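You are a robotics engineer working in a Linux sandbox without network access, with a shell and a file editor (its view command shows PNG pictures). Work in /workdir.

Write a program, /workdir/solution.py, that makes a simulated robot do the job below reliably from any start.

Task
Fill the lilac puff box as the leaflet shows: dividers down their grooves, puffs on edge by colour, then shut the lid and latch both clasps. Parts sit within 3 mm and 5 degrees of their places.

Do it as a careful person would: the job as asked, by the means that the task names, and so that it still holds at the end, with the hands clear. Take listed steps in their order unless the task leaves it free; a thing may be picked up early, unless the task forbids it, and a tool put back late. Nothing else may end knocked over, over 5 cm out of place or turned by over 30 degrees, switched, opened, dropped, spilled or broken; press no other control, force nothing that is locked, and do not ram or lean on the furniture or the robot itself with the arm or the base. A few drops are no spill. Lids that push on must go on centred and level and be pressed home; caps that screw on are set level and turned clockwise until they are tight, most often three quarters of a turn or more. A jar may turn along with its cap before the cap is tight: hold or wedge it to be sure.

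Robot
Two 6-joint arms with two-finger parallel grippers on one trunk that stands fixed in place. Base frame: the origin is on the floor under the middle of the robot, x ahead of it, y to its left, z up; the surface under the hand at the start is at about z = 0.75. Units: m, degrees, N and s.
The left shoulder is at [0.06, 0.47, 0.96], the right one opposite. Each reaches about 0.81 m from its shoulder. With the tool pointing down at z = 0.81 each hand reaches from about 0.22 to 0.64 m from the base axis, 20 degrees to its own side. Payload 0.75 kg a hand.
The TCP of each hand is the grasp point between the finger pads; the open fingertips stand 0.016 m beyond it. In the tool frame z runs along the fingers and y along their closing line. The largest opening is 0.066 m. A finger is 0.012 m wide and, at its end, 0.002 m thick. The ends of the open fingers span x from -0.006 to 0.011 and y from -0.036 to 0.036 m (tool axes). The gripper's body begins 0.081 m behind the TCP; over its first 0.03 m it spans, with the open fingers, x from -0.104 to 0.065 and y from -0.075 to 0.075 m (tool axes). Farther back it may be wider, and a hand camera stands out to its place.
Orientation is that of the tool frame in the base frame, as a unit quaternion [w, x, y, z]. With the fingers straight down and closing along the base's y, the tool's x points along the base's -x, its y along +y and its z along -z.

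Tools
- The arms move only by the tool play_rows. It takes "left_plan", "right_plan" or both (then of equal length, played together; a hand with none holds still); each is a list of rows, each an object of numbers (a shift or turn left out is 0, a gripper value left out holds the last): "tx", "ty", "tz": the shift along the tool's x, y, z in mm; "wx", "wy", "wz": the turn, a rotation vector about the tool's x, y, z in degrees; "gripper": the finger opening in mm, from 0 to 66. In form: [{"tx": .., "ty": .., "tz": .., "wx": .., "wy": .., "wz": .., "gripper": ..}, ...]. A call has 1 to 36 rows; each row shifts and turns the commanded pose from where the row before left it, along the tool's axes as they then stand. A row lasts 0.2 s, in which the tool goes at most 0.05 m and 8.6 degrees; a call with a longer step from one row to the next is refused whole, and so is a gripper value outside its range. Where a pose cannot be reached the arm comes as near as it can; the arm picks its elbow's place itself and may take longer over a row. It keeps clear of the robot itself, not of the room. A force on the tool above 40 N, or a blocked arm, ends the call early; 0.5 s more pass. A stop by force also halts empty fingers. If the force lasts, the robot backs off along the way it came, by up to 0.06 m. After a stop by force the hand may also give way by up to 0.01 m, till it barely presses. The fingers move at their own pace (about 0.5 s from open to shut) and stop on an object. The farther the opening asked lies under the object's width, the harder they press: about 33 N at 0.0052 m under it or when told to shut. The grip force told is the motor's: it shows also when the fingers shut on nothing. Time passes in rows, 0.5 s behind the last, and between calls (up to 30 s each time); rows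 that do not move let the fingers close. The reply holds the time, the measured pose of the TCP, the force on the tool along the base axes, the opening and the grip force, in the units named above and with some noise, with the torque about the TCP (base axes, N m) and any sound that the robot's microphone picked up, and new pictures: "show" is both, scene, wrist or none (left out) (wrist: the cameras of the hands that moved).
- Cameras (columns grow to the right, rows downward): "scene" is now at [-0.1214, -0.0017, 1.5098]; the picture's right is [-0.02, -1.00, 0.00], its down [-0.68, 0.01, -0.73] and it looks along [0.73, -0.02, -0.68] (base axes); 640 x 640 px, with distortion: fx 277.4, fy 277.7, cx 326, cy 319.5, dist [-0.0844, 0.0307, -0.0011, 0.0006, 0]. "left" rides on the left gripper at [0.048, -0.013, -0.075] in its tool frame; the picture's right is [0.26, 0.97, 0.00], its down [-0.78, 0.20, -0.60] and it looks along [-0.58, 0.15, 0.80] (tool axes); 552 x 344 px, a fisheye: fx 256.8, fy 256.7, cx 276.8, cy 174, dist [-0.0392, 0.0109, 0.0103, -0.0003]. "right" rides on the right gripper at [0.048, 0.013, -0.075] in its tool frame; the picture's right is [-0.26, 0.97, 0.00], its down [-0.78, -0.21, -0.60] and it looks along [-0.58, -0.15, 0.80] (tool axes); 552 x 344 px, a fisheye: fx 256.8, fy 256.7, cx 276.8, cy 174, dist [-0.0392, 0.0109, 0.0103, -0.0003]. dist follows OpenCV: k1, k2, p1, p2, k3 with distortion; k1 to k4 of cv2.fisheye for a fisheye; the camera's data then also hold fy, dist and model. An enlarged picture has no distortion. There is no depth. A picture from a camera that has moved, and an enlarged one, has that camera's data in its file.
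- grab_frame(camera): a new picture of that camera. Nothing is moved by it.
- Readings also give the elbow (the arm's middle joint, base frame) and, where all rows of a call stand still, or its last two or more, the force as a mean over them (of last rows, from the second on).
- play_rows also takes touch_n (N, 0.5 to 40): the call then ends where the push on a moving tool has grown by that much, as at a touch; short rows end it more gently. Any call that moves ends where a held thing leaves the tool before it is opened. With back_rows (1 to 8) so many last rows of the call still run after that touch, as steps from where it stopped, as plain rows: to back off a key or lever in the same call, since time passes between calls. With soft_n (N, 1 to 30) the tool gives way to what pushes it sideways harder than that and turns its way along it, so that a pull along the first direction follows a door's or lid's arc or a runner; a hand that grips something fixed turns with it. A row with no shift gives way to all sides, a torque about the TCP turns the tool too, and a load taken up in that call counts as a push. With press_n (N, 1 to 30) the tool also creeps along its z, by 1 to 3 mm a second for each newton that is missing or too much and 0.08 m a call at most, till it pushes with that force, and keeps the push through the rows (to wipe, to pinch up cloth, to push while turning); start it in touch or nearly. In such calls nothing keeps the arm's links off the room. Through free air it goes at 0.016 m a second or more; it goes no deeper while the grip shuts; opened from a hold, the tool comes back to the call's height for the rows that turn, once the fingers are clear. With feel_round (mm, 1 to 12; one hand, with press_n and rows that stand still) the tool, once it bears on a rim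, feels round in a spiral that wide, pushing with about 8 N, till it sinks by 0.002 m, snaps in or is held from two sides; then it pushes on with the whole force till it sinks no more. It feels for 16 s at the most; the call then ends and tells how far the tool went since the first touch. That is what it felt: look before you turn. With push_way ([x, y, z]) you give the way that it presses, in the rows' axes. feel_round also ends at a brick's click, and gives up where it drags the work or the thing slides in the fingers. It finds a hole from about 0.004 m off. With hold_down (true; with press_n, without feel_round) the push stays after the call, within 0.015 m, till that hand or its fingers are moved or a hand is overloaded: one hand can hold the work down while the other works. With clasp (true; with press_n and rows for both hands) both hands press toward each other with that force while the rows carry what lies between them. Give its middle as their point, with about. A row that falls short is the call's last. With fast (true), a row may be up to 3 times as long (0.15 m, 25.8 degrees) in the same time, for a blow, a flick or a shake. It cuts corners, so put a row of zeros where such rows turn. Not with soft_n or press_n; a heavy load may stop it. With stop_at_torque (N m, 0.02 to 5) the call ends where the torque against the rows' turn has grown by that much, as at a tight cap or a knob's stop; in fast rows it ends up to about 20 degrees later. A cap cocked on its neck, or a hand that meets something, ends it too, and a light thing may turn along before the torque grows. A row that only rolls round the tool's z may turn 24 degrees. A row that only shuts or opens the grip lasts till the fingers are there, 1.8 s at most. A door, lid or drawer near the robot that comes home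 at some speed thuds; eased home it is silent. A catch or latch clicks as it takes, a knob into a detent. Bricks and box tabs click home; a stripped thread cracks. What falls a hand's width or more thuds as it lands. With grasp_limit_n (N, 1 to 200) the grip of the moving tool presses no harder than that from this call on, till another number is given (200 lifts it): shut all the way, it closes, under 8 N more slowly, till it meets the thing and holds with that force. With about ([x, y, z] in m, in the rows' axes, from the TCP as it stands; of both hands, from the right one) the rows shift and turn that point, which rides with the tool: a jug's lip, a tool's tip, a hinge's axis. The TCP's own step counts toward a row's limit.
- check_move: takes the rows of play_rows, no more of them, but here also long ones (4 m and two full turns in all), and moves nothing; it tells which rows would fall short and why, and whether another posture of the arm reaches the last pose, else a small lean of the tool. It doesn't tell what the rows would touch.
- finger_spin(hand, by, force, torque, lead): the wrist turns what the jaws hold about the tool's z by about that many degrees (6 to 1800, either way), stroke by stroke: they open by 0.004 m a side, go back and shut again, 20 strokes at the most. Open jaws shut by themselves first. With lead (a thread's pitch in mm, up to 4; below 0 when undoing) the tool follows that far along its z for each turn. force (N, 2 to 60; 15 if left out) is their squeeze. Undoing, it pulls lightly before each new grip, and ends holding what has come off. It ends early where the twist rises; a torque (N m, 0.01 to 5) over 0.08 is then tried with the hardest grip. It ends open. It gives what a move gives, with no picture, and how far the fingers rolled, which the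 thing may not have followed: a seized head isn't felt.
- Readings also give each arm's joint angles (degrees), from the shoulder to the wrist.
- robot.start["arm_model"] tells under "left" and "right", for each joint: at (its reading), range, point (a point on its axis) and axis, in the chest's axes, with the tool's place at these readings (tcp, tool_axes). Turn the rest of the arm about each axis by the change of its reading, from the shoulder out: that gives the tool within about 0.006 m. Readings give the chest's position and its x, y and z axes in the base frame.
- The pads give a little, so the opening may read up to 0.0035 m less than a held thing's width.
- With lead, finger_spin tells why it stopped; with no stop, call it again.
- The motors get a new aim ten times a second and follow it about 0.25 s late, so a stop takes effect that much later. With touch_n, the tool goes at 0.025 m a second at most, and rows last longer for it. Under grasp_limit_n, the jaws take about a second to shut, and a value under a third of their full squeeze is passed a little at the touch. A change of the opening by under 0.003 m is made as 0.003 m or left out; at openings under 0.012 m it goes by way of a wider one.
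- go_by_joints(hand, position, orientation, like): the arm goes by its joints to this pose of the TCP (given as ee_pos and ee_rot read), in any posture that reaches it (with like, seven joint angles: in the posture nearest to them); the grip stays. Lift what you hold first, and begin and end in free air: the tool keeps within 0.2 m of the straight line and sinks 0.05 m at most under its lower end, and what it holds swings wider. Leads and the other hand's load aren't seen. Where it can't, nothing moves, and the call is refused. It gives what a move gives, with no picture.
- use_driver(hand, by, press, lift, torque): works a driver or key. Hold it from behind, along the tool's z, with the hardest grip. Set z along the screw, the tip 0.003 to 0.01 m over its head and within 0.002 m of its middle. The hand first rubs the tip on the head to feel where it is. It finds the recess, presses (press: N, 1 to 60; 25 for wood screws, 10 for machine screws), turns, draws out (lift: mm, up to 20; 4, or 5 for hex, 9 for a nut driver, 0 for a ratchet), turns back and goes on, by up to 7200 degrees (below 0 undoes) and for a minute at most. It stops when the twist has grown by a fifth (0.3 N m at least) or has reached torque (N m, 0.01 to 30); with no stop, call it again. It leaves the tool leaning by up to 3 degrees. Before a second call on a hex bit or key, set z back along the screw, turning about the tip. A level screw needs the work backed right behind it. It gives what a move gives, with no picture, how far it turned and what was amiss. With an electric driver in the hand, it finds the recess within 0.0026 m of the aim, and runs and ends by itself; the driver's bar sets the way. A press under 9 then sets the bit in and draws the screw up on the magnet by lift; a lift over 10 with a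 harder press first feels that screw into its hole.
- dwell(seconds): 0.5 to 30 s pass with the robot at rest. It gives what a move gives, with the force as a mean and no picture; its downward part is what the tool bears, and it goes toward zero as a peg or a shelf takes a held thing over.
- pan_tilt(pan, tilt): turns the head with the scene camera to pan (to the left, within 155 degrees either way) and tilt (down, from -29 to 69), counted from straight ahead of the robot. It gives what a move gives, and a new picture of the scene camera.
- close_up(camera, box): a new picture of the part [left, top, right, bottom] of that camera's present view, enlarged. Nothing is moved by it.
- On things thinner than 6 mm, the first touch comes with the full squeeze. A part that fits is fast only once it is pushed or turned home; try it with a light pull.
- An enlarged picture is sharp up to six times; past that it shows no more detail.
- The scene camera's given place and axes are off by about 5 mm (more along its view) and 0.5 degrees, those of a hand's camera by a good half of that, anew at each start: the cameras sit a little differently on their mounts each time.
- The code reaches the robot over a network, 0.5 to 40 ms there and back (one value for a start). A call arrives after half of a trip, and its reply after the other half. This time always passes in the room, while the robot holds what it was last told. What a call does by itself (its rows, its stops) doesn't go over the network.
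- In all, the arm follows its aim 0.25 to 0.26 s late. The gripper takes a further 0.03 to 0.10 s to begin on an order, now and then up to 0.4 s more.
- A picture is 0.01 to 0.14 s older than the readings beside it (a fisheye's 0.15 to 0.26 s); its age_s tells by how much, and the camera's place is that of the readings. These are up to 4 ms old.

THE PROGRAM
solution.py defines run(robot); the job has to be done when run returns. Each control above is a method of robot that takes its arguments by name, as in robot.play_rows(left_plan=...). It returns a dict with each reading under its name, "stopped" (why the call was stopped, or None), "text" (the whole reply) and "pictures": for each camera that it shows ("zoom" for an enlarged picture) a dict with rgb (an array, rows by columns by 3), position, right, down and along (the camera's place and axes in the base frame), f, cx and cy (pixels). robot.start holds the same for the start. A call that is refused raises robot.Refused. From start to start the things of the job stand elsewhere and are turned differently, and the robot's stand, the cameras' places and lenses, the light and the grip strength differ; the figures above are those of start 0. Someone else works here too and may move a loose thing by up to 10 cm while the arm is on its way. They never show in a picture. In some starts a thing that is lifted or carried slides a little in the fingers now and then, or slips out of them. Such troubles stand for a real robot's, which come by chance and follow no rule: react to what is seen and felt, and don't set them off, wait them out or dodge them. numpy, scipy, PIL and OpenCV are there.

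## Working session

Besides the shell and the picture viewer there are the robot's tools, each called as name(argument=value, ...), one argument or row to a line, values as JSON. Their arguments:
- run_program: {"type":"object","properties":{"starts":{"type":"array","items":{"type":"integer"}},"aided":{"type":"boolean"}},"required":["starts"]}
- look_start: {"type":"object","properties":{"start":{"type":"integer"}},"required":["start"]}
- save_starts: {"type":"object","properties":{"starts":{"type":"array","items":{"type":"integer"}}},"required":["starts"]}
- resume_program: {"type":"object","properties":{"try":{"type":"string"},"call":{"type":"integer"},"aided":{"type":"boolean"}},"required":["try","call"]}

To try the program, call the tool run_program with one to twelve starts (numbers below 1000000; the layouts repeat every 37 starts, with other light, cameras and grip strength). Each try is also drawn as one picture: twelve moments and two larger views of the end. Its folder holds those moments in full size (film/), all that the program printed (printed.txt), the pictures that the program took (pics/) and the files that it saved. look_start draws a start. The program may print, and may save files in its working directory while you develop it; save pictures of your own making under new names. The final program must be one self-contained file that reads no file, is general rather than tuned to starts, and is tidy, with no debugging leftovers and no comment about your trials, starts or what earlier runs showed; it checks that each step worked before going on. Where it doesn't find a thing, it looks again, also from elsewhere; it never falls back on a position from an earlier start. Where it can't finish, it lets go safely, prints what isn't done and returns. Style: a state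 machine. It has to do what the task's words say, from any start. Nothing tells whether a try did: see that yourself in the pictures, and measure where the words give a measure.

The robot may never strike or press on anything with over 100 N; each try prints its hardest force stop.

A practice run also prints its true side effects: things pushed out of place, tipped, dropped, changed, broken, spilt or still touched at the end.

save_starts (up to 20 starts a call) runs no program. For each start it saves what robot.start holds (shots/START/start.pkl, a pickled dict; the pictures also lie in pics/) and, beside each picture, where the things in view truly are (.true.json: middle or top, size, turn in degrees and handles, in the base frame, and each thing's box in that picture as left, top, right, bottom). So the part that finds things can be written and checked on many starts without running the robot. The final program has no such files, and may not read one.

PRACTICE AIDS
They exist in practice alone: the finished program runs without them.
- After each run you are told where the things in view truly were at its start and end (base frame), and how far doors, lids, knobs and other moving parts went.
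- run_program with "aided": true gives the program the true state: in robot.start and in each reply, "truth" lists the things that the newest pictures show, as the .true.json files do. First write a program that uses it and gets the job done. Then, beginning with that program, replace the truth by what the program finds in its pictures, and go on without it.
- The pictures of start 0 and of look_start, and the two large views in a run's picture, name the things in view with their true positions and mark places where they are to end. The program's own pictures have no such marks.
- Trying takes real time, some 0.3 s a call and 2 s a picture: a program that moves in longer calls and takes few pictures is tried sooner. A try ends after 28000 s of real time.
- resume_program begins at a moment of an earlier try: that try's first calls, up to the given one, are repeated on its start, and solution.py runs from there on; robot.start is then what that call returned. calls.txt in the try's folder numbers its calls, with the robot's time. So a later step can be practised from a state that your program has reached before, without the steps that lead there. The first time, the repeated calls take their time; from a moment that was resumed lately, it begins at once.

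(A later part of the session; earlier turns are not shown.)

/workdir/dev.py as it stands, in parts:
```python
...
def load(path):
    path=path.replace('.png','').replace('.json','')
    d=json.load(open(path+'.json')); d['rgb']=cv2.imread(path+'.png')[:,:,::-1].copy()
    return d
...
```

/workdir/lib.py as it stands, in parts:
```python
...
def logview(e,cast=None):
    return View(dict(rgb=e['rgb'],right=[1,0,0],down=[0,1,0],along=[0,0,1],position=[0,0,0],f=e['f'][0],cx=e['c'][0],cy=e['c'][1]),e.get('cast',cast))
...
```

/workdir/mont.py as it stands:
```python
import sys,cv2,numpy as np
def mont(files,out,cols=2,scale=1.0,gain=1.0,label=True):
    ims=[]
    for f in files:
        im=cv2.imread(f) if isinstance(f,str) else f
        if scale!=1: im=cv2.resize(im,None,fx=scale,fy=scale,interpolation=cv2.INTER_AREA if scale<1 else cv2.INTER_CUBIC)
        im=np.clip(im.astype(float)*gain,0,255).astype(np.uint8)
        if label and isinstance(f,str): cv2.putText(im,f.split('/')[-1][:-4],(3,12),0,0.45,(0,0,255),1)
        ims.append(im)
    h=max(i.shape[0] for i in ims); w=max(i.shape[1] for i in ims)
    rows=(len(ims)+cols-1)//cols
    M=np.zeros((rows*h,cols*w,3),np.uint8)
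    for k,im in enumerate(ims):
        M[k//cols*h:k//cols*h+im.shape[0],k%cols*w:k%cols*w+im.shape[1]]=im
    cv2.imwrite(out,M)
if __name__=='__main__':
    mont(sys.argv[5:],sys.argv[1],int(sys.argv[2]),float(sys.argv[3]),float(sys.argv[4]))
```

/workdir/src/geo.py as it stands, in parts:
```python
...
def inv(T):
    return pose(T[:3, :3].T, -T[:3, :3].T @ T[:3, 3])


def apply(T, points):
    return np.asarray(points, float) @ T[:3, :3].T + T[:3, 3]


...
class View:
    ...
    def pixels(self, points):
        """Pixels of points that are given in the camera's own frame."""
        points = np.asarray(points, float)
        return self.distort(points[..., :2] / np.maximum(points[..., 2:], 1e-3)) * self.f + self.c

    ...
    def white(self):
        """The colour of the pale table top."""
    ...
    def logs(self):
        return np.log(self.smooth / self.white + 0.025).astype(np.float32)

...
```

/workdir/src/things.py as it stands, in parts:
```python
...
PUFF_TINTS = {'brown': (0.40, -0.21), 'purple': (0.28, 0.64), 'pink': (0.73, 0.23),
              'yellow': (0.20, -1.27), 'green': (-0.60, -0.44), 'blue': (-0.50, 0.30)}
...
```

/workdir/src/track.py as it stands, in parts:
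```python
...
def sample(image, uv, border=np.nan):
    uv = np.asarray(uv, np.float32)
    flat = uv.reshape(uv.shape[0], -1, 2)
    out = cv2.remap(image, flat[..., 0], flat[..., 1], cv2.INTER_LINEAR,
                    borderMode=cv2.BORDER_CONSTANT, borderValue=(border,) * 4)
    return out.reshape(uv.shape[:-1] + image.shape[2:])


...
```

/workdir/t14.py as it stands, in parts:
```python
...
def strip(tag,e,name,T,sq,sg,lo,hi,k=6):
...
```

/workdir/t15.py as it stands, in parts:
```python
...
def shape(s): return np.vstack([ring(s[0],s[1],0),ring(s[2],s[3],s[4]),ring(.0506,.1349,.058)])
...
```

```bash
cd /workdir && for f in dbg y0 x1 x4 x5 x6 x8 s15 s18; do echo "### $f"; cat src/$f.py; done; cat t21.py; cat lib.py; cat reach.py | head -60
```

```text
### dbg

import pickle
np.set_printoptions(precision=2,suppress=True,linewidth=200)
LOG=[];MOVES=[]
def hand_at(T,tilt): return T@turn('y',-tilt)@DOWN@inv(TIP)
def fmt(T): v=to_vec(T);return '%s %s'%((v[:3]*1000).round(1),np.degrees(v[3:]).round(1))
def note(tag,a,th,v,ok=None):
    f=a.fit
    print(len(LOG),tag,'ok' if ok else 'NO','s %.2f n %d b %.2f'%(f.share,f.count,f.blur*1000),'moved',fmt(inv(f.place(0*f.x))@f.T),'tip',fmt(inv(th.pose)@a.tool@TIP@DOWN))
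    im=np.clip(v.rgb[:,:,::-1]*(190/v.white.max()),0,255).astype(np.uint8).copy()
    for p,k in zip(v.pixels(apply(f.T,f.found[:,:3])),f.met):
        if abs(p).max()<3000: cv2.circle(im,(int(p[0]*16),int(p[1]*16)),14,(0,160,0) if k else (0,0,255),-1,cv2.LINE_AA,4)
    cv2.imwrite('d%03d.png'%len(LOG),im)
    LOG.append(dict(tag=tag,arm=a.name,rgb=v.rgb,cast=v.cast,f=v.f,c=v.c,T=f.T,tool=a.tool,mount=a.mount,pose=th.pose,q=a.q,offset=a.offset,width=a.width))
def see(tag,a,th,half=0.95,down=-0.55,**k):
    v=a.picture(half,down);ok=a.locate(th,v,**k);note(tag,a,th,v,ok);return v
def insp(a,part,v,frame):
    ok=a.inspect(part,v);f=a.fit
    print('    held','ok' if ok else 'NO','s %.2f n %d'%(f.share,f.count),fmt(a.held@DOWN),'at',fmt(inv(frame)@a.tool@a.held),f.x[6:])
    fn='d%03d.png'%(len(LOG)-1);im=cv2.imread(fn);LOG[-1]['held']=a.held
    for p,k in zip(v.pixels(apply(f.T,f.found[:,:3])),f.met):
        if abs(p).max()<3000: cv2.circle(im,(int(p[0]*16),int(p[1]*16)),14,(255,100,0) if k else (0,140,255),-1,cv2.LINE_AA,4)
    cv2.imwrite(fn,im);return ok
def setup(robot):
    L=Arm(robot,'left');R=Arm(robot,'right')
    for a in (L,R):
        print(a.calibrate(a.lens),fmt(inv(nominal_mount(a.name))@a.mount))
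        a.travel(shift(0.25,0.55*SIDE[a.name],1.02)@DOWN)
    v=View(robot.pan_tilt(pan=0,tilt=52)['pictures']['scene'])
    uv=v.project([[x,y,0.78] for x in (0.2,0.75) for y in (-0.55,0.62)])
    lo,hi=np.clip(uv.min(0),0,639),np.clip(uv.max(0),0,639)
    v=View(robot.close_up(camera='scene',box=[int(k) for k in (*lo,*hi)])['pictures']['zoom'])
    T=Box(),Rack(),Tray()
    for t in T: t.pose=find_on_table(v,t)
    return (L,R)+T
import builtins,sys
OUT=[]
def print(*a):
    OUT.append(' '.join(map(str,a)));open('out.txt','a').write(OUT[-1]+'\n')
def run(robot):
    try: main(robot)
    finally: pickle.dump(LOG,open('log.pkl','wb'));pickle.dump(MOVES,open('moves.pkl','wb'));print(('.'*99+'\n')*0)

def mark(a,v,col=(255,100,0)):
    f=a.fit;fn='d%03d.png'%(len(LOG)-1);im=cv2.imread(fn)
    for p,k in zip(v.pixels(apply(f.T,f.found[:,:3])),f.met):
        if abs(p).max()<3000: cv2.circle(im,(int(p[0]*16),int(p[1]*16)),14,col if k else (0,140,255),-1,cv2.LINE_AA,4)
    cv2.imwrite(fn,im)
def plain(tag,a,v,pose_=None):
    cv2.imwrite('d%03d.png'%len(LOG),np.clip(v.rgb[:,:,::-1]*(190/v.white.max()),0,255).astype(np.uint8));print(len(LOG),tag)
    LOG.append(dict(tag=tag,arm=a.name,rgb=v.rgb,cast=v.cast,f=v.f,c=v.c,T=None,tool=a.tool,mount=a.mount,pose=pose_,q=a.q,offset=a.offset,width=a.width));return v
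def spot(a,part,guess,v,sigma,frame):
    T=a.spot(part,guess,v,sigma);f=a.fit;mark(a,v,(255,0,255));LOG[-1].setdefault('spots',[]).append((part.name,guess,T))
    print('    spot',part.name,'s %.2f n %d'%(f.share,f.count),T is not None and fmt(inv(frame)@T),f.x[6:]);return T
def restore(robot,S):
    robot.start=dict(robot.dwell(seconds=0.5),pictures={n:robot.grab_frame(camera=n)['pictures'][n] for n in SIDE})
    L=Arm(robot,'left');R=Arm(robot,'right');T=Box(),Rack(),Tray()
    for a,(m,o,c) in zip((L,R),S[:2]):
        a.mount=from_vec(np.array(m));a.offset=np.array(o);a.cast=np.float32(c);a.doubt=np.radians([0.15, 0.15, 0.15, 0.5, 0.5, 0.5])
    for t,p in zip(T,S[2:]): t.pose=from_vec(np.array(p))
    return (L,R)+T
def dump(L,R,*T):
    print('S=',[[to_vec(a.mount).round(5).tolist(),a.offset.round(5).tolist(),[round(float(c),1) for c in a.cast]] for a in (L,R)]+[to_vec(t.pose).round(5).tolist() for t in T])
### y0

def aim(point,heading,tilt,roll=0):
    """fingertip at point; tool leans 'tilt' from down, pointing along heading (deg about z)"""
    return pose(p=point)@turn('z',heading)@turn('y',-tilt)@DOWN@turn('z',roll)@inv(TIP)
def zoom_at(a,P,half):
    T=a.tool@a.mount;p=apply(inv(T),P);uv=a.lens.pixels(p);r=half/np.linalg.norm(p)*257
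    b=[uv[0]-r,uv[1]-r,uv[0]+r,uv[1]+r];b=np.clip(b,0,[552,344,552,344])
    return View(a.robot.close_up(camera=a.name,box=[int(v) for v in b])['pictures']['zoom'],a.cast)
def head(a,P,half,tag=''):
    if not hasattr(a,'scene'): a.scene=View(a.robot.grab_frame(camera='scene')['pictures']['scene'])
    uv=a.scene.project(P);r=half/np.linalg.norm(P-a.scene.T[:3,3])*277
    return plain('head '+tag,a,View(a.robot.close_up(camera='scene',box=[int(v) for v in (uv[0]-r,uv[1]-r,uv[0]+r,uv[1]+r)])['pictures']['zoom']))
def tell(tag,a,box):
    t=a.reply['text'];k=t.find('sound')
    print(tag,'tip',fmt(inv(box.pose)@a.tool@TIP@DOWN),'F',a.force@box.pose[:3,:3],a.reply['stopped'] or '',{k:v for k,v in a.reply.items() if 'sound' in k or 'hear' in k})
### x1

def main(robot):
    L,R,box,rack,tray=setup(robot)
    L.travel(hand_at(rack.pose@shift(0.02,0,0.2),0))
    see('rack high',L,rack,1.0,-0.3,spread=(0.012,0.012,0.02),wide=True)
    L.travel(hand_at(box.pose@shift(0.0,0.03,0.24),10))
    see('box high',L,box,1.0,-0.3,spread=(0.012,0.012,0.02),wide=True)
    dv=Divider()
    for k,g,tilt,dxs in ((4,4,20,(0,)),(3,3,10,(1.0,0)),(2,2,10,(-1.0,0)),(1,1,0,(1.8,-1.8,0)),(0,0,0,(0,))):
        D=lambda:rack.pose@shift(*rack.slots[k])
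        L.grip(0.016)
        L.travel(hand_at(D()@shift(z=0.1),tilt),hand_at(D()@shift(z=0.05),tilt))
        see('rack near',L,rack)
        L.glide(hand_at(D()@shift(z=0.009),tilt));L.settle(hand_at(D()@shift(z=0.009),tilt))
        L.grip(0.0)
        see('rack gripped',L,rack)
        L.held=inv(L.tool)@D();print('held',fmt(L.held@DOWN),L.width)
        rack.full.discard(k)
        L.glide(shift(z=0.07)@L.tool)
        F=lambda:box.pose@shift(0,GROOVES[g],0.029)
        G=lambda z,x=0:F()@shift(x/1000,0,z)@inv(L.held)
        L.travel(G(0.085))
        insp(L,dv,see('box high',L,box),F())
        for dx in dxs:
            for it in range(2):
                L.settle(G(0.061,dx),0.0004)
                insp(L,dv,see('hover %s'%dx,L,box,0.7),F())
            L.glide(G(0.050,dx),0.005);print(L.force,L.width)
            insp(L,dv,see('in',L,box,0.7),F())
            if dx: L.glide(G(0.064,dx))
        for z in (0.025,0.004):
            print(L.glide(G(z),0.008),L.force,L.width)
            insp(L,dv,see('deep',L,box),F())
        L.grip(0.012)
        L.glide(shift(z=0.06)@L.tool)
        see('after',L,box)
    L.travel(shift(0.25,0.5,1.0)@DOWN)
    R.travel(hand_at(tray.pose@shift(0.0,0,0.25),0))
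    see('tray high',R,tray,1.0,-0.3,spread=(0.012,0.012,0.02),wide=True)
    R.travel(hand_at(box.pose@shift(0.0,-0.08,0.24),10))
    see('box high',R,box,1.0,-0.3,wide=True)
    pickle.dump((L.__dict__|{'robot':0,'reply':0,'fit':0,'lens':0},R.__dict__|{'robot':0,'reply':0,'fit':0,'lens':0},box.pose,rack.pose,tray.pose),open('state.pkl','wb'))
### x4

S=[[[0.04797, -0.01175, -0.07261, -0.54399, -0.41771, 1.26581], [0.00194, 0.00239, -0.00102, -0.024, -0.00372, -0.02385], [163.1, 156.8, 149.4]], [[0.04909, 0.01126, -0.07577, -0.44713, -0.584, 1.75911], [-0.00049, -0.00116, -0.00092, -0.00599, 0.01197, 0.01662], [124.3, 125.7, 120.9]], [0.39467, 0.03721, 0.75, 0.0, 0.0, -0.08809], [0.30182, 0.32354, 0.75, 0.0, 0.0, -0.07415], [0.40361, -0.26469, 0.75, 0.0, 0.0, 0.31319]]


SG=np.r_[0.003,0.003,0.002,np.radians([3,0.01,3]),0.05]
SEAT=np.r_[0.004,0.002,0.0004,np.radians([2,0.01,2]),0.05]
def pinch(P,tilt,over=0.0205): return hand_at(P@shift(z=over),tilt)@shift(z=0.0035)
def tilt_for(name,T):
    for t in range(0,45,5):
        if wrist_reach(name,hand_at(T,t))<0.59: return t
    return 99
def pick(R,tray,k,puff,tilt,later,force):
    P=lambda:tray.pose@shift(*tray.slots[k])
    G=lambda z:shift(z=z)@pinch(P()@turn('y',later-tilt),later)
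    R.grip(0.028)
    R.travel(G(0.08),G(0.03))
    v=see('tray near',R,tray);Q=spot(R,puff,P(),v,SG,P())
    R.glide(G(0));print('off',R.off_by(G(0)));R.settle(G(0),0.0015)
    R.grip(0.0,grasp_limit_n=force);print(R.width,R.reply['right_gripper_force'])
    R.held=inv(R.tool)@P()@turn('y',later-tilt);print('held',fmt(R.held@DOWN))
    tray.full.discard(k)
    R.glide(shift(z=0.075)@R.tool,0.02);puff.squash=R.width/0.016
    insp(R,puff,plain('lifted',R,R.picture()),P());print(R.width)
def put(A,box,puff,y,drop):
    F=lambda:box.pose@shift(0,y,0.031)
    G=lambda z:F()@shift(0,0,z)@inv(A.held)
    A.travel(G(0.09),G(0.065))
    insp(A,puff,see('box high',A,box),F())
    A.glide(G(0.03));print('off',A.off_by(G(0.03)),A.force)
    insp(A,puff,see('half',A,box),F())
    A.glide(G(drop));print('off',A.off_by(G(drop)),A.force);A.settle(G(drop),0.0009)
    insp(A,puff,see('deep',A,box),F());at=inv(F())@A.tool@A.held
    w=A.width;A.grip(0.019);puff.squash=0.97
    spot(A,puff,F(),see('released',A,box),SEAT,F())
    A.glide(shift(z=0.04)@A.tool)
    T=spot(A,puff,F(),see('after',A,box),SEAT,F())
    print('RESULT',A.name,puff.name,'%.1f'%(y*1000),fmt(at),T is not None and fmt(inv(F())@T),'%.1f'%(w*1000))
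def hand_over(R,L,p,later,force):
    H=flat_pose(0.3,0.06,0.98,35)
    L.grip(0.03)
    R.travel(pinch(H@turn('y',-78),0))
    Q=pose(H[:3,:3],(R.tool@R.held)[:3,3])@turn('y',25+later)
    T=lambda d:pinch(Q,later)@shift(z=-d)
    L.travel(T(0.1),T(0.035))
    Q=spot(L,p,Q,plain('meet',L,L.picture()),SG*[2,2,3,1,1,1,1],Q)
    L.glide(T(0.0));print('off',L.off_by(T(0)))
    Q=spot(L,p,Q,plain('meet',L,L.picture()),SG*.5,Q)
    L.settle(T(0),0.0015)
    L.held=inv(L.tool)@Q;L.held[1,3]=0
    L.grip(0.0,grasp_limit_n=force);print(L.width,L.force,R.force)
    R.grip(0.03);R.travel(R.tool@shift(z=-0.05),shift(0.33,-0.25,1.0)@DOWN);L.read(R.reply);p.squash=L.width/0.016
def main(robot):
    L,R,box,rack,tray=restore(robot,S);box.dividers=set(range(5))
    where=dict(brown=(4,11),purple=(2,9),pink=(0,7),yellow=(5,10),green=(1,6),blue=(3,8))
    for c,(colour,slots) in enumerate(where.items()):
        for k,s in zip(slots,(1,-1)):
            y=0.11-0.044*c+s*0.0095;p=Puff(colour);force=12 if c%2==0 else 200
            tl,tr=(tilt_for(n,box.pose@shift(0,y,0.14)) for n in SIDE);tp=tilt_for('right',tray.pose@shift(*tray.slots[k])@shift(z=0.1))
            print('==',colour,k,tl,tr,tp,force)
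            if tr<=25:
                if L.tool[1,3]<0.3: L.travel(shift(z=0.06)@L.tool,shift(0.28,0.4,1.0)@DOWN)
                pick(R,tray,k,p,max(tp,tr),tr,force);put(R,box,p,y,0.009+0.004*np.sin(np.radians(tr)));R.travel(shift(z=0.05)@R.tool)
            else:
                L.travel(shift(z=0.06)@L.tool,shift(0.3,0.25,1.04)@DOWN)
                pick(R,tray,k,p,tp,0,force);hand_over(R,L,p,tl,force);put(L,box,p,y,0.009+0.004*np.sin(np.radians(tl)))
    dump(L,R,box,rack,tray)
### x5

S=[[[0.04797, -0.01175, -0.07261, -0.54399, -0.41771, 1.26581], [0.00194, 0.00239, -0.00102, -0.024, -0.00372, -0.02385], [163.1, 156.8, 149.4]], [[0.04909, 0.01126, -0.07577, -0.44713, -0.584, 1.75911], [-0.00049, -0.00116, -0.00092, -0.00599, 0.01197, 0.01662], [124.3, 125.7, 120.9]], [0.39467, 0.03721, 0.75, 0.0, 0.0, -0.08809], [0.30182, 0.32354, 0.75, 0.0, 0.0, -0.07415], [0.40361, -0.26469, 0.75, 0.0, 0.0, 0.31319]]


SG=np.r_[0.003,0.003,0.002,np.radians([3,0.01,3]),0.05]
SEAT=np.r_[0.004,0.002,0.0004,np.radians([2,0.01,2]),0.05]
def pinch(P,tilt,over=0.0205): return hand_at(P@shift(z=over),tilt)@shift(z=0.0035)
def tilt_for(name,T):
    for t in range(0,45,5):
        if wrist_reach(name,hand_at(T,t))<0.59: return t
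    return 99
def pick(R,tray,k,puff,tilt,later,force):
    P=lambda:tray.pose@shift(*tray.slots[k])
    G=lambda z:shift(z=z)@pinch(P()@turn('y',later-tilt),later)
    R.grip(0.028)
    R.travel(G(0.08),G(0.03))
    v=see('tray near',R,tray);Q=spot(R,puff,P(),v,SG,P())
    R.glide(G(0));print('off',R.off_by(G(0)));R.settle(G(0),0.0015)
    R.grip(0.0,grasp_limit_n=force);print(R.width,R.reply['right_gripper_force'])
    R.held=inv(R.tool)@P()@turn('y',later-tilt);print('held',fmt(R.held@DOWN))
    tray.full.discard(k)
    R.glide(shift(z=0.075)@R.tool,0.02);puff.squash=R.width/0.016
    insp(R,puff,plain('lifted',R,R.picture()),P());print(R.width)
def put(A,box,puff,y,drop):
    F=lambda:box.pose@shift(0,y,0.031)
    G=lambda z:F()@shift(0,0,z)@inv(A.held)
    A.travel(G(0.09),G(0.065))
    insp(A,puff,see('box high',A,box),F())
    A.glide(G(0.03));print('off',A.off_by(G(0.03)),A.force)
    insp(A,puff,see('half',A,box),F())
    A.glide(G(drop));print('off',A.off_by(G(drop)),A.force);A.settle(G(drop),0.0009)
    insp(A,puff,see('deep',A,box),F());at=inv(F())@A.tool@A.held
    w=A.width;A.grip(0.019);puff.squash=0.97
    spot(A,puff,F(),see('released',A,box),SEAT,F())
    A.glide(shift(z=0.04)@A.tool)
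    T=spot(A,puff,F(),see('after',A,box),SEAT,F())
    print('RESULT',A.name,puff.name,'%.1f'%(y*1000),fmt(at),T is not None and fmt(inv(F())@T),'%.1f'%(w*1000))
def hand_over(R,L,p,later,force):
    H=flat_pose(0.3,0.06,0.98,35)
    L.grip(0.03)
    R.travel(pinch(H@turn('y',-78),0))
    Q=pose(H[:3,:3],(R.tool@R.held)[:3,3])@turn('y',25+later)
    T=lambda d:pinch(Q,later)@shift(z=-d)
    L.travel(T(0.1),T(0.035))
    Q=spot(L,p,Q,plain('meet',L,L.picture()),SG*[2,2,3,1,1,1,1],Q)
    L.glide(T(0.0));print('off',L.off_by(T(0)))
    Q=spot(L,p,Q,plain('meet',L,L.picture()),SG*.5,Q)
    L.settle(T(0),0.0015)
    L.held=inv(L.tool)@Q;L.held[1,3]=0
    L.grip(0.0,grasp_limit_n=force);print(L.width,L.force,R.force)
    R.grip(0.03);R.travel(R.tool@shift(z=-0.05),shift(0.33,-0.25,1.0)@DOWN);L.read(R.reply);p.squash=L.width/0.016

def redrop(A,box,puff,y,T,spin,drop,tilt,wait=False):
    F=lambda:box.pose@shift(0,y,0.031)
    P=F()@shift(*(inv(F())@T)[:2,3])
    A.grip(0.021);A.glide(pinch(P,tilt));A.settle(pinch(P,tilt),0.0012)
    A.grip(0.0);A.held=inv(A.tool)@P;puff.squash=A.width/0.016
    G=lambda:F()@shift(z=drop)@turn('y',spin)@inv(A.held)
    A.glide(G());A.settle(G(),0.001,2)
    insp(A,puff,see('deep',A,box),F());at=inv(F())@A.tool@A.held
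    A.grip(0.02);puff.squash=0.97
    T=spot(A,puff,F(),see('released',A,box),SEAT,F());T1=T
    if wait:
        A.robot.dwell(seconds=3);T1=spot(A,puff,F(),see('waited',A,box),SEAT,F())
    print('RESULT',A.name,'spin %.1f'%np.degrees(to_vec(at)[4]),'z %.1f'%(at[2,3]*1000),'dx %.1f'%(1000*((inv(F())@T)[0,3]-at[0,3])),'later %.1f'%(1000*((inv(F())@T1)[0,3]-at[0,3])),'dy %.1f'%(1000*((inv(F())@T)[1,3]-at[1,3])))
    return T1
def main(robot):
    L,R,box,rack,tray=restore(robot,S);box.dividers=set(range(5))
    p=Puff('yellow');y=-0.022;F=lambda:box.pose@shift(0,y,0.031)
    pick(R,tray,5,p,15,15,200);put(R,box,p,y,0.01)
    T=spot(R,p,F(),see('x',R,box),SEAT,F())
    for i,sp in enumerate((0,0,0,2,-2,4,-4,6,-6,8,-8,10,-10,0)): T=redrop(R,box,p,y,T,sp,0.01,15,i<3)
    for d in (0.003,0.003,0.02,0.02): T=redrop(R,box,p,y,T,0,d,15)
    R.travel(shift(z=0.08)@R.tool,shift(0.33,-0.25,1.0)@DOWN)
    L.travel(hand_at(F()@shift(z=0.12),10));see('x',L,box);L.glide(hand_at(F()@shift(z=0.05),10))
    T=spot(L,p,F(),see('x',L,box),SEAT,F())
    for i,sp in enumerate((0,0,0,3,-3,0)): T=redrop(L,box,p,y,T,sp,0.01,10,i<2)
### x6

def main(robot):
    L,R,box,rack,tray=restore(robot,S);box.dividers=set(range(5))
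    R.travel(shift(z=0.08)@R.tool,shift(0.25,-0.5,1.0)@DOWN)
    B=lambda x,y,z:apply(box.pose,np.array([x,y,z])/1000)
    yaw=yaw_of(box.pose)
    L.travel(aim(B(20,80,200),yaw,15));see('box',L,box);L.grip(0.0)
    yaw=yaw_of(box.pose)
    A=lambda p:aim(p,yaw-80,58)
    R.travel(aim(B(40,-200,110),yaw+80,50))
    L.travel(A(B(115,170,120)),A(B(115,160,60)));see('side',L,box)
    L.glide(A(B(115,150,28)));tell('low',L,box)
    L.glide(A(B(115,120,28)));tell('under',L,box);plain('under',L,L.picture())
    print(L.reply['text'])
    for ang in (165,150,130,110,90,75,60,40,20,5):
        clear=0.018 if ang>120 else 0.014 if ang>50 else 0.008
        p=apply(box.pose@lid_pose(ang),[0.053-0.062,0.12,0.0582+0.011+clear])
        L.glide(A(p));tell(ang,L,box);plain('r %d'%ang,R,R.picture(0.8,-0.4))
    head(L,B(0,0,50),0.2)
    print(L.reply['text'])
    L.travel(aim(B(20,80,200),yaw,15));plain('box',L,L.picture())
    dump(L,R,box,rack,tray)
### x8

SW=[(180,80,36,1,15,-50,66),(160,80,28,1,15,-50,66),(135,80,26,1,15,-40,66),(110,78,24,1,15,-25,66),(85,70,23,1,15,-15,66),(66,60,23,1,15,-10,66),(50,52,24,1,14,-5,66),(30,82,-4,-1,14,-10,66),(12,82,-8,-1,12,-15,66)]
def lid(L,R,box):
    h=min(-62,-55-yaw_of(box.pose))
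    def G(th,r,n,s,lap,roll,w):
        tip=apply(lid_pose(th),[0.053-r/1000,0.135-lap/1000,0.0582+n/1000]);return box.pose@aim(tip,h,58,roll)@shift(y=-s*w/2000)
    L.grip(0.066,grasp_limit_n=200)
    out=lambda d:box.pose@shift(0,d,0)@inv(box.pose)
    L.travel(shift(z=0.08)@out(0.065)@G(*SW[0]),shift(z=0.03)@out(0.065)@G(*SW[0]));see('side',L,box)
    L.glide(out(0.065)@G(*SW[0]));plain('l',L,L.picture());tell('out',L,box)
    L.glide(G(*SW[0]));tell('in',L,box);plain('r',R,R.picture(0.8,-0.4));w=66
    for row in SW[1:]:
        if row[-1]!=w: w=row[-1];L.grip(w/1000)
        L.glide(G(*row));tell(row[0],L,box);plain('r %d'%row[0],R,R.picture(0.8,-0.4))
    L.glide(out(0.02)@G(*SW[-1]),0.003);tell('off',L,box);plain('r',R,R.picture(0.8,-0.4))
    L.travel(shift(z=0.06)@L.tool);box.lid=0
def latch(A,box,y,force):
    n=A.name
    F=lambda:box.pose@shift(0,y,0)
    def G(x,z,w,al=21): return F()@shift(x/1000,0,z/1000)@turn('y',-al)@shift(-w/2000)@turn('z',-90*SIDE[n])@turn('y',-10)@DOWN@inv(TIP)
    A.grip(0.066,grasp_limit_n=200)
    A.travel(G(-8,140,66));see('high',A,box,spread=(.01,.01,.05))
    A.travel(G(-8,100,66));see('over',A,box)
    A.glide(G(-7,85,66));A.glide(G(-6,74,66));tell('74',A,box)
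    way=A.tool[:3,:3].T@[0,0,-1]
    A.read(A.robot.play_rows(**{n+'_plan':[{'tx':0.}]*10},press_n=force,push_way=list(way)));tell('press',A,box)
    for w in(60,56,52,48):
        A.grip(w/1000);tell(w,A,box);print(A.width,A.reply[n+'_gripper_force'])
        if 'click' in str(A.reply.get('heard')):break
    see('shut',A,box)
    A.grip(0.066);A.lose_track();tell('open',A,box)
    A.glide(shift(z=0.03)@A.tool);A.travel(G(-8,140,66));sticks(A,see('high',A,box),box,y)
def sticks(A,v,box,y):
    uv=np.argwhere((v.hue[...,1]<-0.5)&(v.grey>0.2))[:,::-1]
    C=inv(box.pose)@A.tool@A.mount;d=v.rays(uv)@C[:3,:3].T;p=C[:3,3]+d*(0.046-C[2,3])/d[:,2:]
    p=p[(abs(p[:,1]-y)<0.009)&(abs(p[:,0]+0.065)<0.04)]
    print('sticks',len(p) and np.percentile(p[:,0],1)*1000,len(p));return len(p)>200
def input_ok(L,box):
    L.travel(aim(apply(box.pose,[-0.03,0.075,0.14]),yaw_of(box.pose)-60,20));return sticks(L,see('check',L,box,spread=(.01,.01,.05)),box,0.075)
def main(robot):
    L,R,box,rack,tray=restore(robot,S);box.dividers=set(range(5))
    B=lambda x,y,z:apply(box.pose,np.array([x,y,z])/1000)
    yaw=yaw_of(box.pose)
    R.travel(shift(z=0.08)@R.tool,aim(B(40,-220,130),yaw+80,50))
    L.travel(aim(B(20,80,200),yaw,15));see('box',L,box);print(fmt(box.pose))
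    lid(L,R,box)
    if input_ok(L,box)==False: return
    R.travel(shift(z=0.08)@R.tool,shift(0.25,-0.4,1.0)@DOWN)
    latch(L,box,0.075,24)
    L.travel(shift(z=0.06)@L.tool,shift(0.28,0.4,1.0)@DOWN)
    latch(R,box,-0.075,24)
    head(L,B(0,0,50),0.2)
### s15

S=[[[0.04797, -0.01175, -0.07261, -0.54399, -0.41771, 1.26581], [0.00489, 3e-05, -0.00238, -0.04343, -0.00022, -0.02695], [163.1, 156.8, 149.4]], [[0.04909, 0.01126, -0.07577, -0.44713, -0.584, 1.75911], [0.00058, 0.00113, -0.00101, -0.00372, 0.00807, 0.01434], [124.3, 125.7, 120.9]], [0.39195, 0.03331, 0.75, 0.0, 0.0, -0.08297], [0.30182, 0.32354, 0.75, 0.0, 0.0, -0.07415], [0.40825, -0.26315, 0.75, 0.0, 0.0, 0.31122]]
### s18

S=[[[0.04797, -0.01175, -0.07261, -0.54399, -0.41771, 1.26581], [0.00389, 0.00161, -0.00128, -0.02669, 0.01247, -0.01765], [163.1, 156.8, 149.4]], [[0.04909, 0.01126, -0.07577, -0.44713, -0.584, 1.75911], [0.00058, 0.00113, -0.00101, -0.00372, 0.00807, 0.01434], [124.3, 125.7, 120.9]], [0.38881, 0.03555, 0.75, 0.0, 0.0, -0.06133], [0.30182, 0.32354, 0.75, 0.0, 0.0, -0.07415], [0.40825, -0.26315, 0.75, 0.0, 0.0, 0.31122]]
from lib import *
LOG=pickle.load(open('runs/015_start0/log.pkl','rb'))
rows=[];cols=list(PUFF_TINTS);n=0
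for i,e in enumerate(LOG):
    if e['tag']!='box high': continue
    v=logview(e);p=Puff(cols[n//2]);n+=1;p.squash=e['width']/0.016
    T=inv(e['mount'])@e['held']
    a=np.radians(np.arange(-140,50,0.25));y=np.arange(-0.9,0.9,0.025)
    r=0.0222+0.0045*np.sqrt(1-y*y)
    P=np.dstack([r[:,None]*np.sin(a),0.008*p.squash*y[:,None]+0*a,r[:,None]*np.cos(a)])
    uv=v.pixels(apply(T,P));o=sample(v.rgb[:,:,::-1].astype(np.float32),uv,0.0)*(230/v.white.max())
    o=np.clip(o,0,255).astype(np.uint8)
    for d in range(-120,50,20): cv2.line(o,((d+140)*4,0),((d+140)*4,5),(0,0,255));cv2.putText(o,str(d),((d+140)*4,14),0,.35,(0,0,255))
    eye=inv(T)[:3,3];cv2.putText(o,'%s %s eye %.0f'%(e['arm'],p.colour,np.degrees(np.arctan2(eye[0],eye[2]))),(560,66),0,.4,(0,255,255))
    rows.append(o)
mont(rows,'v/a.png',2,1)
from dev import *
for f in('geo','track','things','arm'):exec(open(f'/workdir/src/{f}.py').read())
from mont import mont
np.set_printoptions(precision=2)
def logview(e,cast=None):
    return View(dict(rgb=e['rgb'],right=[1,0,0],down=[0,1,0],along=[0,0,1],position=[0,0,0],f=e['f'][0],cx=e['c'][0],cy=e['c'][1]),e.get('cast',cast))
def fmt(T): v=to_vec(T);return '%s %s'%((v[:3]*1000).round(1),np.degrees(v[3:]).round(1))
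def fake(e):
    a=Arm.__new__(Arm);a.name=e['arm'];a.q=e['q'];a.offset=e['offset'];a.mount=e['mount'];a.cast=e.get('cast');a.doubt=np.radians([.15]*3+[.5]*3);a.width=e['width'];return a
from dev import *
exec(open('src/geo.py').read())
def truth(i):
    t=json.load(open(f'shots/{i}/pics/000_scene.true.json'))['things']
    b=[x for x in t if 'box' in x['name']][0];dv=[x for x in t if x['name']=='divider'];pf=[x for x in t if 'cushion' in x['name']]
    B=flat_pose(*b['centre'][:2],0.75,b['yaw']+90)@shift(-0.0015)
    K=flat_pose(*np.mean([x['centre'] for x in dv],0)[:2],0.75,dv[0]['yaw']+90)
    Y=flat_pose(*np.mean([x['centre'] for x in pf],0)[:2],0.75,pf[0]['yaw'])
    return B,K,Y
def need(n,T,lim=0.592):
    for k,t in enumerate((0,10,20,30,40)):
        if wrist_reach(n,T@turn('y',-t)@DOWN)<lim: return str(k)
    return '.'
if __name__=='__main__':
  for i in range(37):
    B,K,Y=truth(i)
    g=lambda n:''.join(need(n,B@shift(0,y,0.12)) for y in np.arange(2,-3,-1)*0.044)
    c=lambda n:''.join(need(n,B@shift(0,y,0.128)) for y in np.arange(2.5,-3,-1)*0.044)
    y=lambda n:'/'.join(''.join(need(n,Y@shift(x,y,0.13)) for y in np.arange(1.5,-2,-1)*0.052) for x in (0.097,0,-0.097))
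    print('%2d'%i,'groove L',g('left'),'R',g('right'),' comp L',c('left'),'R',c('right'),' rack',''.join(need('left',K@shift(0,y,0.12)) for y in np.arange(2,-3,-1)*0.038),' tray R',y('right'),'L',y('left'))
```

```bash
cd /workdir && cat v/reach.txt; cat dev.py mont.py; ls runs; cat runs/015_start0/out.txt | grep -E "RESULT|==|STOP"; ls runs/015_start0 | grep -v '^d'; tail -30 runs/015_start0/printed.txt
```

```text
0 groove L 00001 R ..300  comp L 000012 R ..4100  rack 00000  tray R 0000/0000/0000 L ..../..../....
1 groove L 00024 R ..421  comp L 00013. R ...310  rack 00000  tray R 0000/0000/0000 L ..../..../....
2 groove L 00001 R ..410  comp L 000002 R ...300  rack 00000  tray R 0000/0000/0000 L ..../..../4...
3 groove L 00012 R ..400  comp L 000013 R ...200  rack 00000  tray R 0000/0000/0000 L ..../..../....
4 groove L 00000 R ...20  comp L 000000 R ....00  rack 00000  tray R 0000/0000/0000 L ..../..../....
5 groove L 00002 R ....3  comp L 000013 R ....43  rack 00000  tray R 0000/0000/0000 L ..../..../....
6 groove L 0013. R 20000  comp L 0002.. R 310000  rack 00000  tray R 0000/0000/0000 L ..../..../....
7 groove L 0124. R 40000  comp L 0023.. R .20000  rack 00000  tray R 0000/0000/0000 L ..../..../....
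8 groove L 00002 R .4210  comp L 000004 R ..3100  rack 00000  tray R 0000/0000/0000 L ..../..../....
9 groove L 004.. R 32100  comp L 002... R 432100  rack 00000  tray R 0000/0000/0000 L ..../..../....
10 groove L 0124. R ..300  comp L 01234. R ..4200  rack 00000  tray R 0000/0000/0000 L ..../..../....
11 groove L 00001 R .3210  comp L 00000. R .42100  rack 00000  tray R 0000/0000/0000 L ..../..../....
12 groove L 00000 R ...42  comp L 000000 R ....31  rack 00000  tray R 1000/0000/0000 L ..../..../3...
13 groove L 00000 R .2000  comp L 000000 R .31000  rack 00000  tray R 0000/0000/0000 L ..../..../....
14 groove L 00024 R ...43  comp L 00013. R ....43  rack 00000  tray R 1000/0000/0000 L ..../..../....
15 groove L 00000 R ...10  comp L 000000 R ...300  rack 00000  tray R 0000/0000/0000 L ..../..../....
16 groove L 00001 R ...20  comp L 000002 R ...300  rack 00000  tray R 0000/0000/0000 L ..../..../....
17 groove L 00002 R ...31  comp L 000013 R ...420  rack 00000  tray R 3211/0000/0000 L ..../..../....
18 groove L 00002 R 31000  comp L 00000. R 321000  rack 00000  tray R 0000/0000/0000 L ..../..../....
19 groove L 00000 R ...40  comp L 000000 R ....20  rack 00000  tray R 0000/0000/0000 L ..../..../3...
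20 groove L 00001 R ..410  comp L 000012 R ...310  rack 00000  tray R 0000/0000/0000 L ..../..../....
21 groove L 00000 R .....  comp L 000000 R .....4  rack 00000  tray R 0000/0000/0000 L ..../..../....
22 groove L 00000 R ..421  comp L 000000 R ...310  rack 00000  tray R 0000/0000/0000 L ..../4.../13..
23 groove L 00012 R ...10  comp L 000123 R ...300  rack 00000  tray R 0000/0000/0000 L ..../..../....
24 groove L 00000 R ..320  comp L 000001 R ..4210  rack 00000  tray R 0000/0000/0000 L ..../..../4...
25 groove L 00012 R .....  comp L 000013 R ......  rack 00000  tray R 3210/0000/0000 L ..../..../2...
26 groove L 000.. R 10000  comp L 0003.. R 200000  rack 00000  tray R 0000/0000/0000 L ..../..../....
27 groove L 001.. R .4332  comp L 0004.. R ..4322  rack 00000  tray R 0000/0000/0000 L ..../..../....
28 groove L 002.. R 43211  comp L 000... R .43211  rack 00000  tray R 0000/0000/0000 L ..../..../....
29 groove L 00000 R ..432  comp L 000001 R ...432  rack 00000  tray R 0000/0000/0000 L ..../4.../14..
30 groove L 0014. R 42100  comp L 0002.. R .32000  rack 00000  tray R 0000/0000/0000 L ..../..../....
31 groove L 00001 R .....  comp L 000012 R .....4  rack 00000  tray R 3211/0000/0000 L ..../..../....
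32 groove L 00000 R ....3  comp L 000000 R .....2  rack 00000  tray R 0000/0000/0000 L 4.../1.../0...
33 groove L 00001 R .....  comp L 000002 R .....4  rack 00000  tray R 3210/0000/0000 L ..../..../4...
34 groove L 00000 R ....4  comp L 000000 R .....3  rack 00000  tray R 2100/0000/0000 L ..../..../....
35 groove L 002.. R 31000  comp L 0014.. R 420000  rack 00000  tray R 0000/0000/0000 L ..../..../....
36 groove L 00000 R ...31  comp L 000001 R ...420  rack 00000  tray R 0000/0000/0000 L ..../3.../1...
import json,cv2,numpy as np,sys,glob,pickle
sys.path.insert(0,'/workdir/src')
np.set_printoptions(precision=4,suppress=True,linewidth=200)
def load(path):
    path=path.replace('.png','').replace('.json','')
    d=json.load(open(path+'.json')); d['rgb']=cv2.imread(path+'.png')[:,:,::-1].copy()
    return d
def crop(path,x0,y0,x1,y1,s,grid=20,gain=1.0):
    im=cv2.imread(path) if isinstance(path,str) else path
    im=cv2.resize(im[y0:y1,x0:x1],None,fx=s,fy=s,interpolation=cv2.INTER_CUBIC)
    im=np.clip(im*float(gain),0,255).astype(np.uint8)
    if grid:
        for x in range((x0//grid+1)*grid,x1,grid):
            cv2.line(im,(int((x-x0+.5)*s),0),(int((x-x0+.5)*s),6),(0,0,255),1);cv2.putText(im,str(x),(int((x-x0)*s)-10,16),0,0.35,(0,0,255),1)
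        for y in range((y0//grid+1)*grid,y1,grid):
            cv2.line(im,(0,int((y-y0+.5)*s)),(6,int((y-y0+.5)*s)),(0,0,255),1);cv2.putText(im,str(y),(8,int((y-y0)*s)+4),0,0.35,(0,0,255),1)
    return im
def rectify(v,T,origin,ex,ey,xr,yr,s,gain=1.0,img=None,tick=5):
    """T: object in camera. ex/ey unit axes in the object frame, ranges in mm; ey points up in the output"""
    xs=np.arange(xr[0],xr[1],1/s);ys=np.arange(yr[1],yr[0],-1/s)
    P=(np.array(origin)+xs[None,:,None]*np.array(ex)+ys[:,None,None]*np.array(ey))/1000
    uv=v.pixels(P@T[:3,:3].T+T[:3,3]).astype(np.float32)
    o=cv2.remap(v.rgb[:,:,::-1].copy() if img is None else img,uv[...,0],uv[...,1],cv2.INTER_CUBIC).astype(float)
    if gain!=1: m=o.mean((0,1));o=(o-m)*gain+m
    o=np.clip(o,0,255).astype(np.uint8)
    for x in range(int(np.ceil(xr[0]/tick))*tick,int(xr[1]),tick):
        u=int((x-xr[0])*s);cv2.line(o,(u,0),(u,8),(0,0,255),1);cv2.putText(o,str(x),(u-8,20),0,.35,(0,0,255))
    for y in range(int(np.ceil(yr[0]/tick))*tick,int(yr[1]),tick):
        u=int((yr[1]-y)*s);cv2.line(o,(0,u),(8,u),(0,0,255),1);cv2.putText(o,str(y),(10,u+4),0,.35,(0,0,255))
    return o
def draw(v,T,found,gain=1.3,s=1):
    import builtins
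    im=np.clip(v.rgb[:,:,::-1]*gain,0,255).astype(np.uint8).copy()
    if s!=1: im=cv2.resize(im,None,fx=s,fy=s,interpolation=cv2.INTER_CUBIC)
    P=v.pixels(found[:,:3]@T[:3,:3].T+T[:3,3])
    ok=(abs(np.sum((P-found[:,3:5])*found[:,5:7],1))<1)&(found[:,7]>0) if found.shape[1]==8 else np.ones(len(P),bool)
    for p,k in zip((P+.5)*s-.5,ok):
        if abs(p).max()<3000: cv2.circle(im,(int(p[0]*16),int(p[1]*16)),14,(0,160,0) if k else (0,0,255),-1,cv2.LINE_AA,4)
    return im
def plot(panels,out='/workdir/v/a.png',W=1300,H=140,lim=None):
    ims=[]
    for i,series in enumerate(panels):
        im=np.full((H,W,3),255,np.uint8);al=np.concatenate([np.asarray(s,float) for s in series]);lo,hi=lim or (np.nanmin(al),np.nanmax(al));hi+=1e-9
        Y=lambda y:int(H-8-(y-lo)/(hi-lo)*(H-16));st=10**np.floor(np.log10((hi-lo)/1.5));st*=1 if (hi-lo)/st<7 else 2
        for y in np.arange(np.ceil(lo/st)*st,hi,st): cv2.line(im,(35,Y(y)),(W,Y(y)),(215,215,215));cv2.putText(im,'%.3g'%round(y,6),(0,Y(y)+4),0,.35,(0,0,0))
        for s,c in zip(series,((255,0,0),(0,0,255),(0,150,0),(0,0,0))):
            p=np.array([[40+k*(W-50)/max(len(s)-1,1),Y(y)] for k,y in enumerate(s)]).astype(int);cv2.polylines(im,[p],False,c,1,cv2.LINE_AA)
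            for x in p: cv2.circle(im,tuple(map(int,x)),2,c,-1)
        im[-1]=0;ims.append(im)
    cv2.imwrite(out,np.vstack(ims))
import sys,cv2,numpy as np
def mont(files,out,cols=2,scale=1.0,gain=1.0,label=True):
    ims=[]
    for f in files:
        im=cv2.imread(f) if isinstance(f,str) else f
        if scale!=1: im=cv2.resize(im,None,fx=scale,fy=scale,interpolation=cv2.INTER_AREA if scale<1 else cv2.INTER_CUBIC)
        im=np.clip(im.astype(float)*gain,0,255).astype(np.uint8)
        if label and isinstance(f,str): cv2.putText(im,f.split('/')[-1][:-4],(3,12),0,0.45,(0,0,255),1)
        ims.append(im)
    h=max(i.shape[0] for i in ims); w=max(i.shape[1] for i in ims)
    rows=(len(ims)+cols-1)//cols
    M=np.zeros((rows*h,cols*w,3),np.uint8)
    for k,im in enumerate(ims):
        M[k//cols*h:k//cols*h+im.shape[0],k%cols*w:k%cols*w+im.shape[1]]=im
    cv2.imwrite(out,M)
if __name__=='__main__':
    mont(sys.argv[5:],sys.argv[1],int(sys.argv[2]),float(sys.argv[3]),float(sys.argv[4]))
003_start0
004_start0
005_start0
006_start0
007_start0
008_start1
008_start12
008_start14
008_start17
008_start2
008_start20
008_start26
008_start6
009_start0
010_start0
011_start0
012_start0
012_start40
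012_start81
013_start0
014_start0
015_start0
016_start0
017_start0
018_start0
019_start0
020_start0
021_start0
022_start0
023_start0
== brown 4 0 99 0 12
RESULT left brown puff 119.5 [0.4 1.3 7.6] [-0.6  0.3  0.3] [ 1.   0.2 -0.5] [-1.2 -0.   0.2] 10.8
== brown 11 0 99 0 12
RESULT left brown puff 100.5 [0.2 0.2 8.1] [-0.1 -0.1  0. ] [ 2.   0.3 -0.3] [-0.5 -0.  -0.1] 10.8
== purple 2 0 99 0 200
RESULT left purple puff 75.5 [-0.6  0.2  8.7] [-0.4  0.3  0.1] [ 0.4 -0.2  0.3] [0.4 0.  0.3] 9.2
== purple 9 0 99 0 200
RESULT left purple puff 56.5 [ 0.6 -1.   9.5] [ 0.   0.2 -0.2] [ 3.2 -1.2  0.4] [-0.3 -0.  -0.2] 9.2
== pink 0 0 40 0 12
RESULT left pink puff 31.5 [ 0.1 -0.   9.4] [-0.   0.6  0.1] [-15.9  -5.6  -0. ] [0.3 0.  5.6] 0.0
== pink 7 0 30 0 12
RESULT left pink puff 12.5 [0.2 0.3 8.5] [-0.   0.9  0.1] [ 1.8 -1.   0.3] [-0.3 -0.   5.8] 10.8
== yellow 5 0 15 0 200
RESULT right yellow puff -12.5 [-0.8 -0.7  8.8] [-0.1 -0.1  0.1] [-3.4 -0.5 -0.2] [-0.5  0.   0.6] 9.2
== yellow 10 5 10 0 200
RESULT right yellow puff -31.5 [ 1.2 -0.7  3.4] [0.1 0.  0.7] [-0.5 -0.4  0.2] [-0.6  0.   1. ] 9.2
== green 1 10 0 0 12
RESULT right green puff -56.5 [-0.8 -1.6  6.4] [ 1.   0.1 -0. ] [-3.8 -1.9 -0.3] [ 1.1 -0.  -0.2] 11.5
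== green 6 15 0 0 12
RESULT right green puff -75.5 [ 1.9 -3.   7.2] [ 1.6  0.1 -0.4] [-1.2  1.   0.2] [ 1.5 -0.   0.1] 11.5
== blue 3 25 0 0 200
RESULT right blue puff -100.5 [1.5 1.  9.7] [ 0.7 -0.  -0.1] [0.1 1.5 0.1] [ 0.5  0.  -0.3] 9.2
== blue 8 35 0 0 200
RESULT right blue puff -119.5 [ 1.9 -0.8  9.2] [-0.2 -0.1  0. ] [-0.9 -1.   0. ] [-0.2 -0.   0.1] 9.2
calls.txt
film
film.png
log.pkl
out.txt
pics
printed.txt
solution.py
```

View /workdir/start0/pics/000_scene.png

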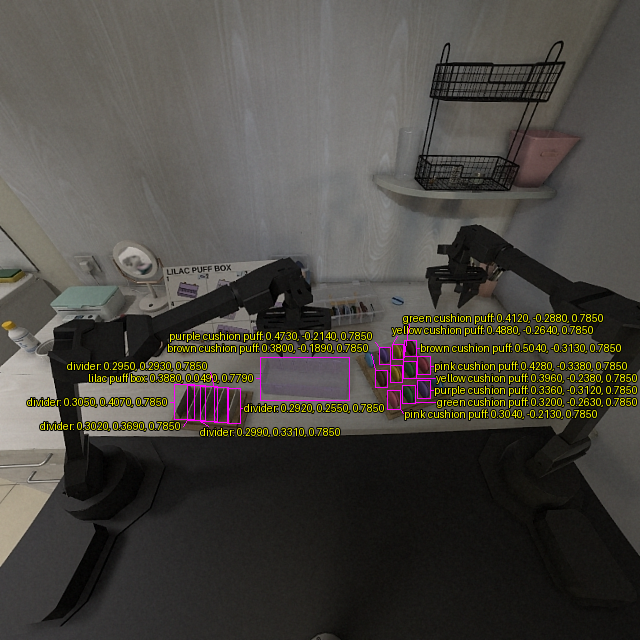

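```bash
cd /workdir && cat > t22.py <<'EOF'
from lib import *
def ribbon(view,T,squash,dbg=None):
    eye=inv(T)[:3,3];sight=np.degrees(np.arctan2(eye[0],eye[2]))
    angles=sight+np.arange(-52,52.1,0.5);a=np.radians(angles);y=np.arange(-0.8,0.81,0.05)
    r=0.0222+0.0045*np.sqrt(1-y*y)
    P=np.dstack([r[:,None]*np.sin(a),0.008*squash*y[:,None]+0*a,r[:,None]*np.cos(a)])
    uv=view.pixels(apply(T,P));strip=sample(view.logs.max(2),uv)
    mid=np.abs(y)<0.16;fl=(np.abs(y)>0.33)&(np.abs(y)<0.6)
    band=strip[fl].mean(0)-strip[mid].mean(0)
    o=np.clip(sample(view.rgb[:,:,::-1].astype(np.float32),uv,0.0)*(230/view.white.max()),0,255).astype(np.uint8)
    o=cv2.resize(o,None,fx=2,fy=2)
    pl=np.full((50,o.shape[1],3),255,np.uint8)
    cv2.polylines(pl,[np.column_stack([np.arange(len(band))*2,40-np.nan_to_num(band)*40]).astype(int)],False,(0,0,0));cv2.line(pl,(0,40),(999,40),(200,200,200))
    for d in range(-120,50,20):
        u=int((d-angles[0])*4);cv2.line(o,(u,0),(u,5),(0,0,255));cv2.putText(o,str(d),(u,14),0,.35,(0,0,255))
    return np.vstack([o,pl])
LOG=pickle.load(open('runs/015_start0/log.pkl','rb'))
rows=[];cols=list(PUFF_TINTS);n=-1
for i,e in enumerate(LOG):
    if e['tag']=='box high': n+=1
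    if e['tag'] not in('box high','half','deep') or n not in (0,1,2,3,5,6,8,10): continue
    rows.append(ribbon(logview(e),inv(e['mount'])@e['held'],e['width']/0.016))
mont(rows,'v/a.png',3,1)
EOF
python t22.py
```

```text
(no output)
```

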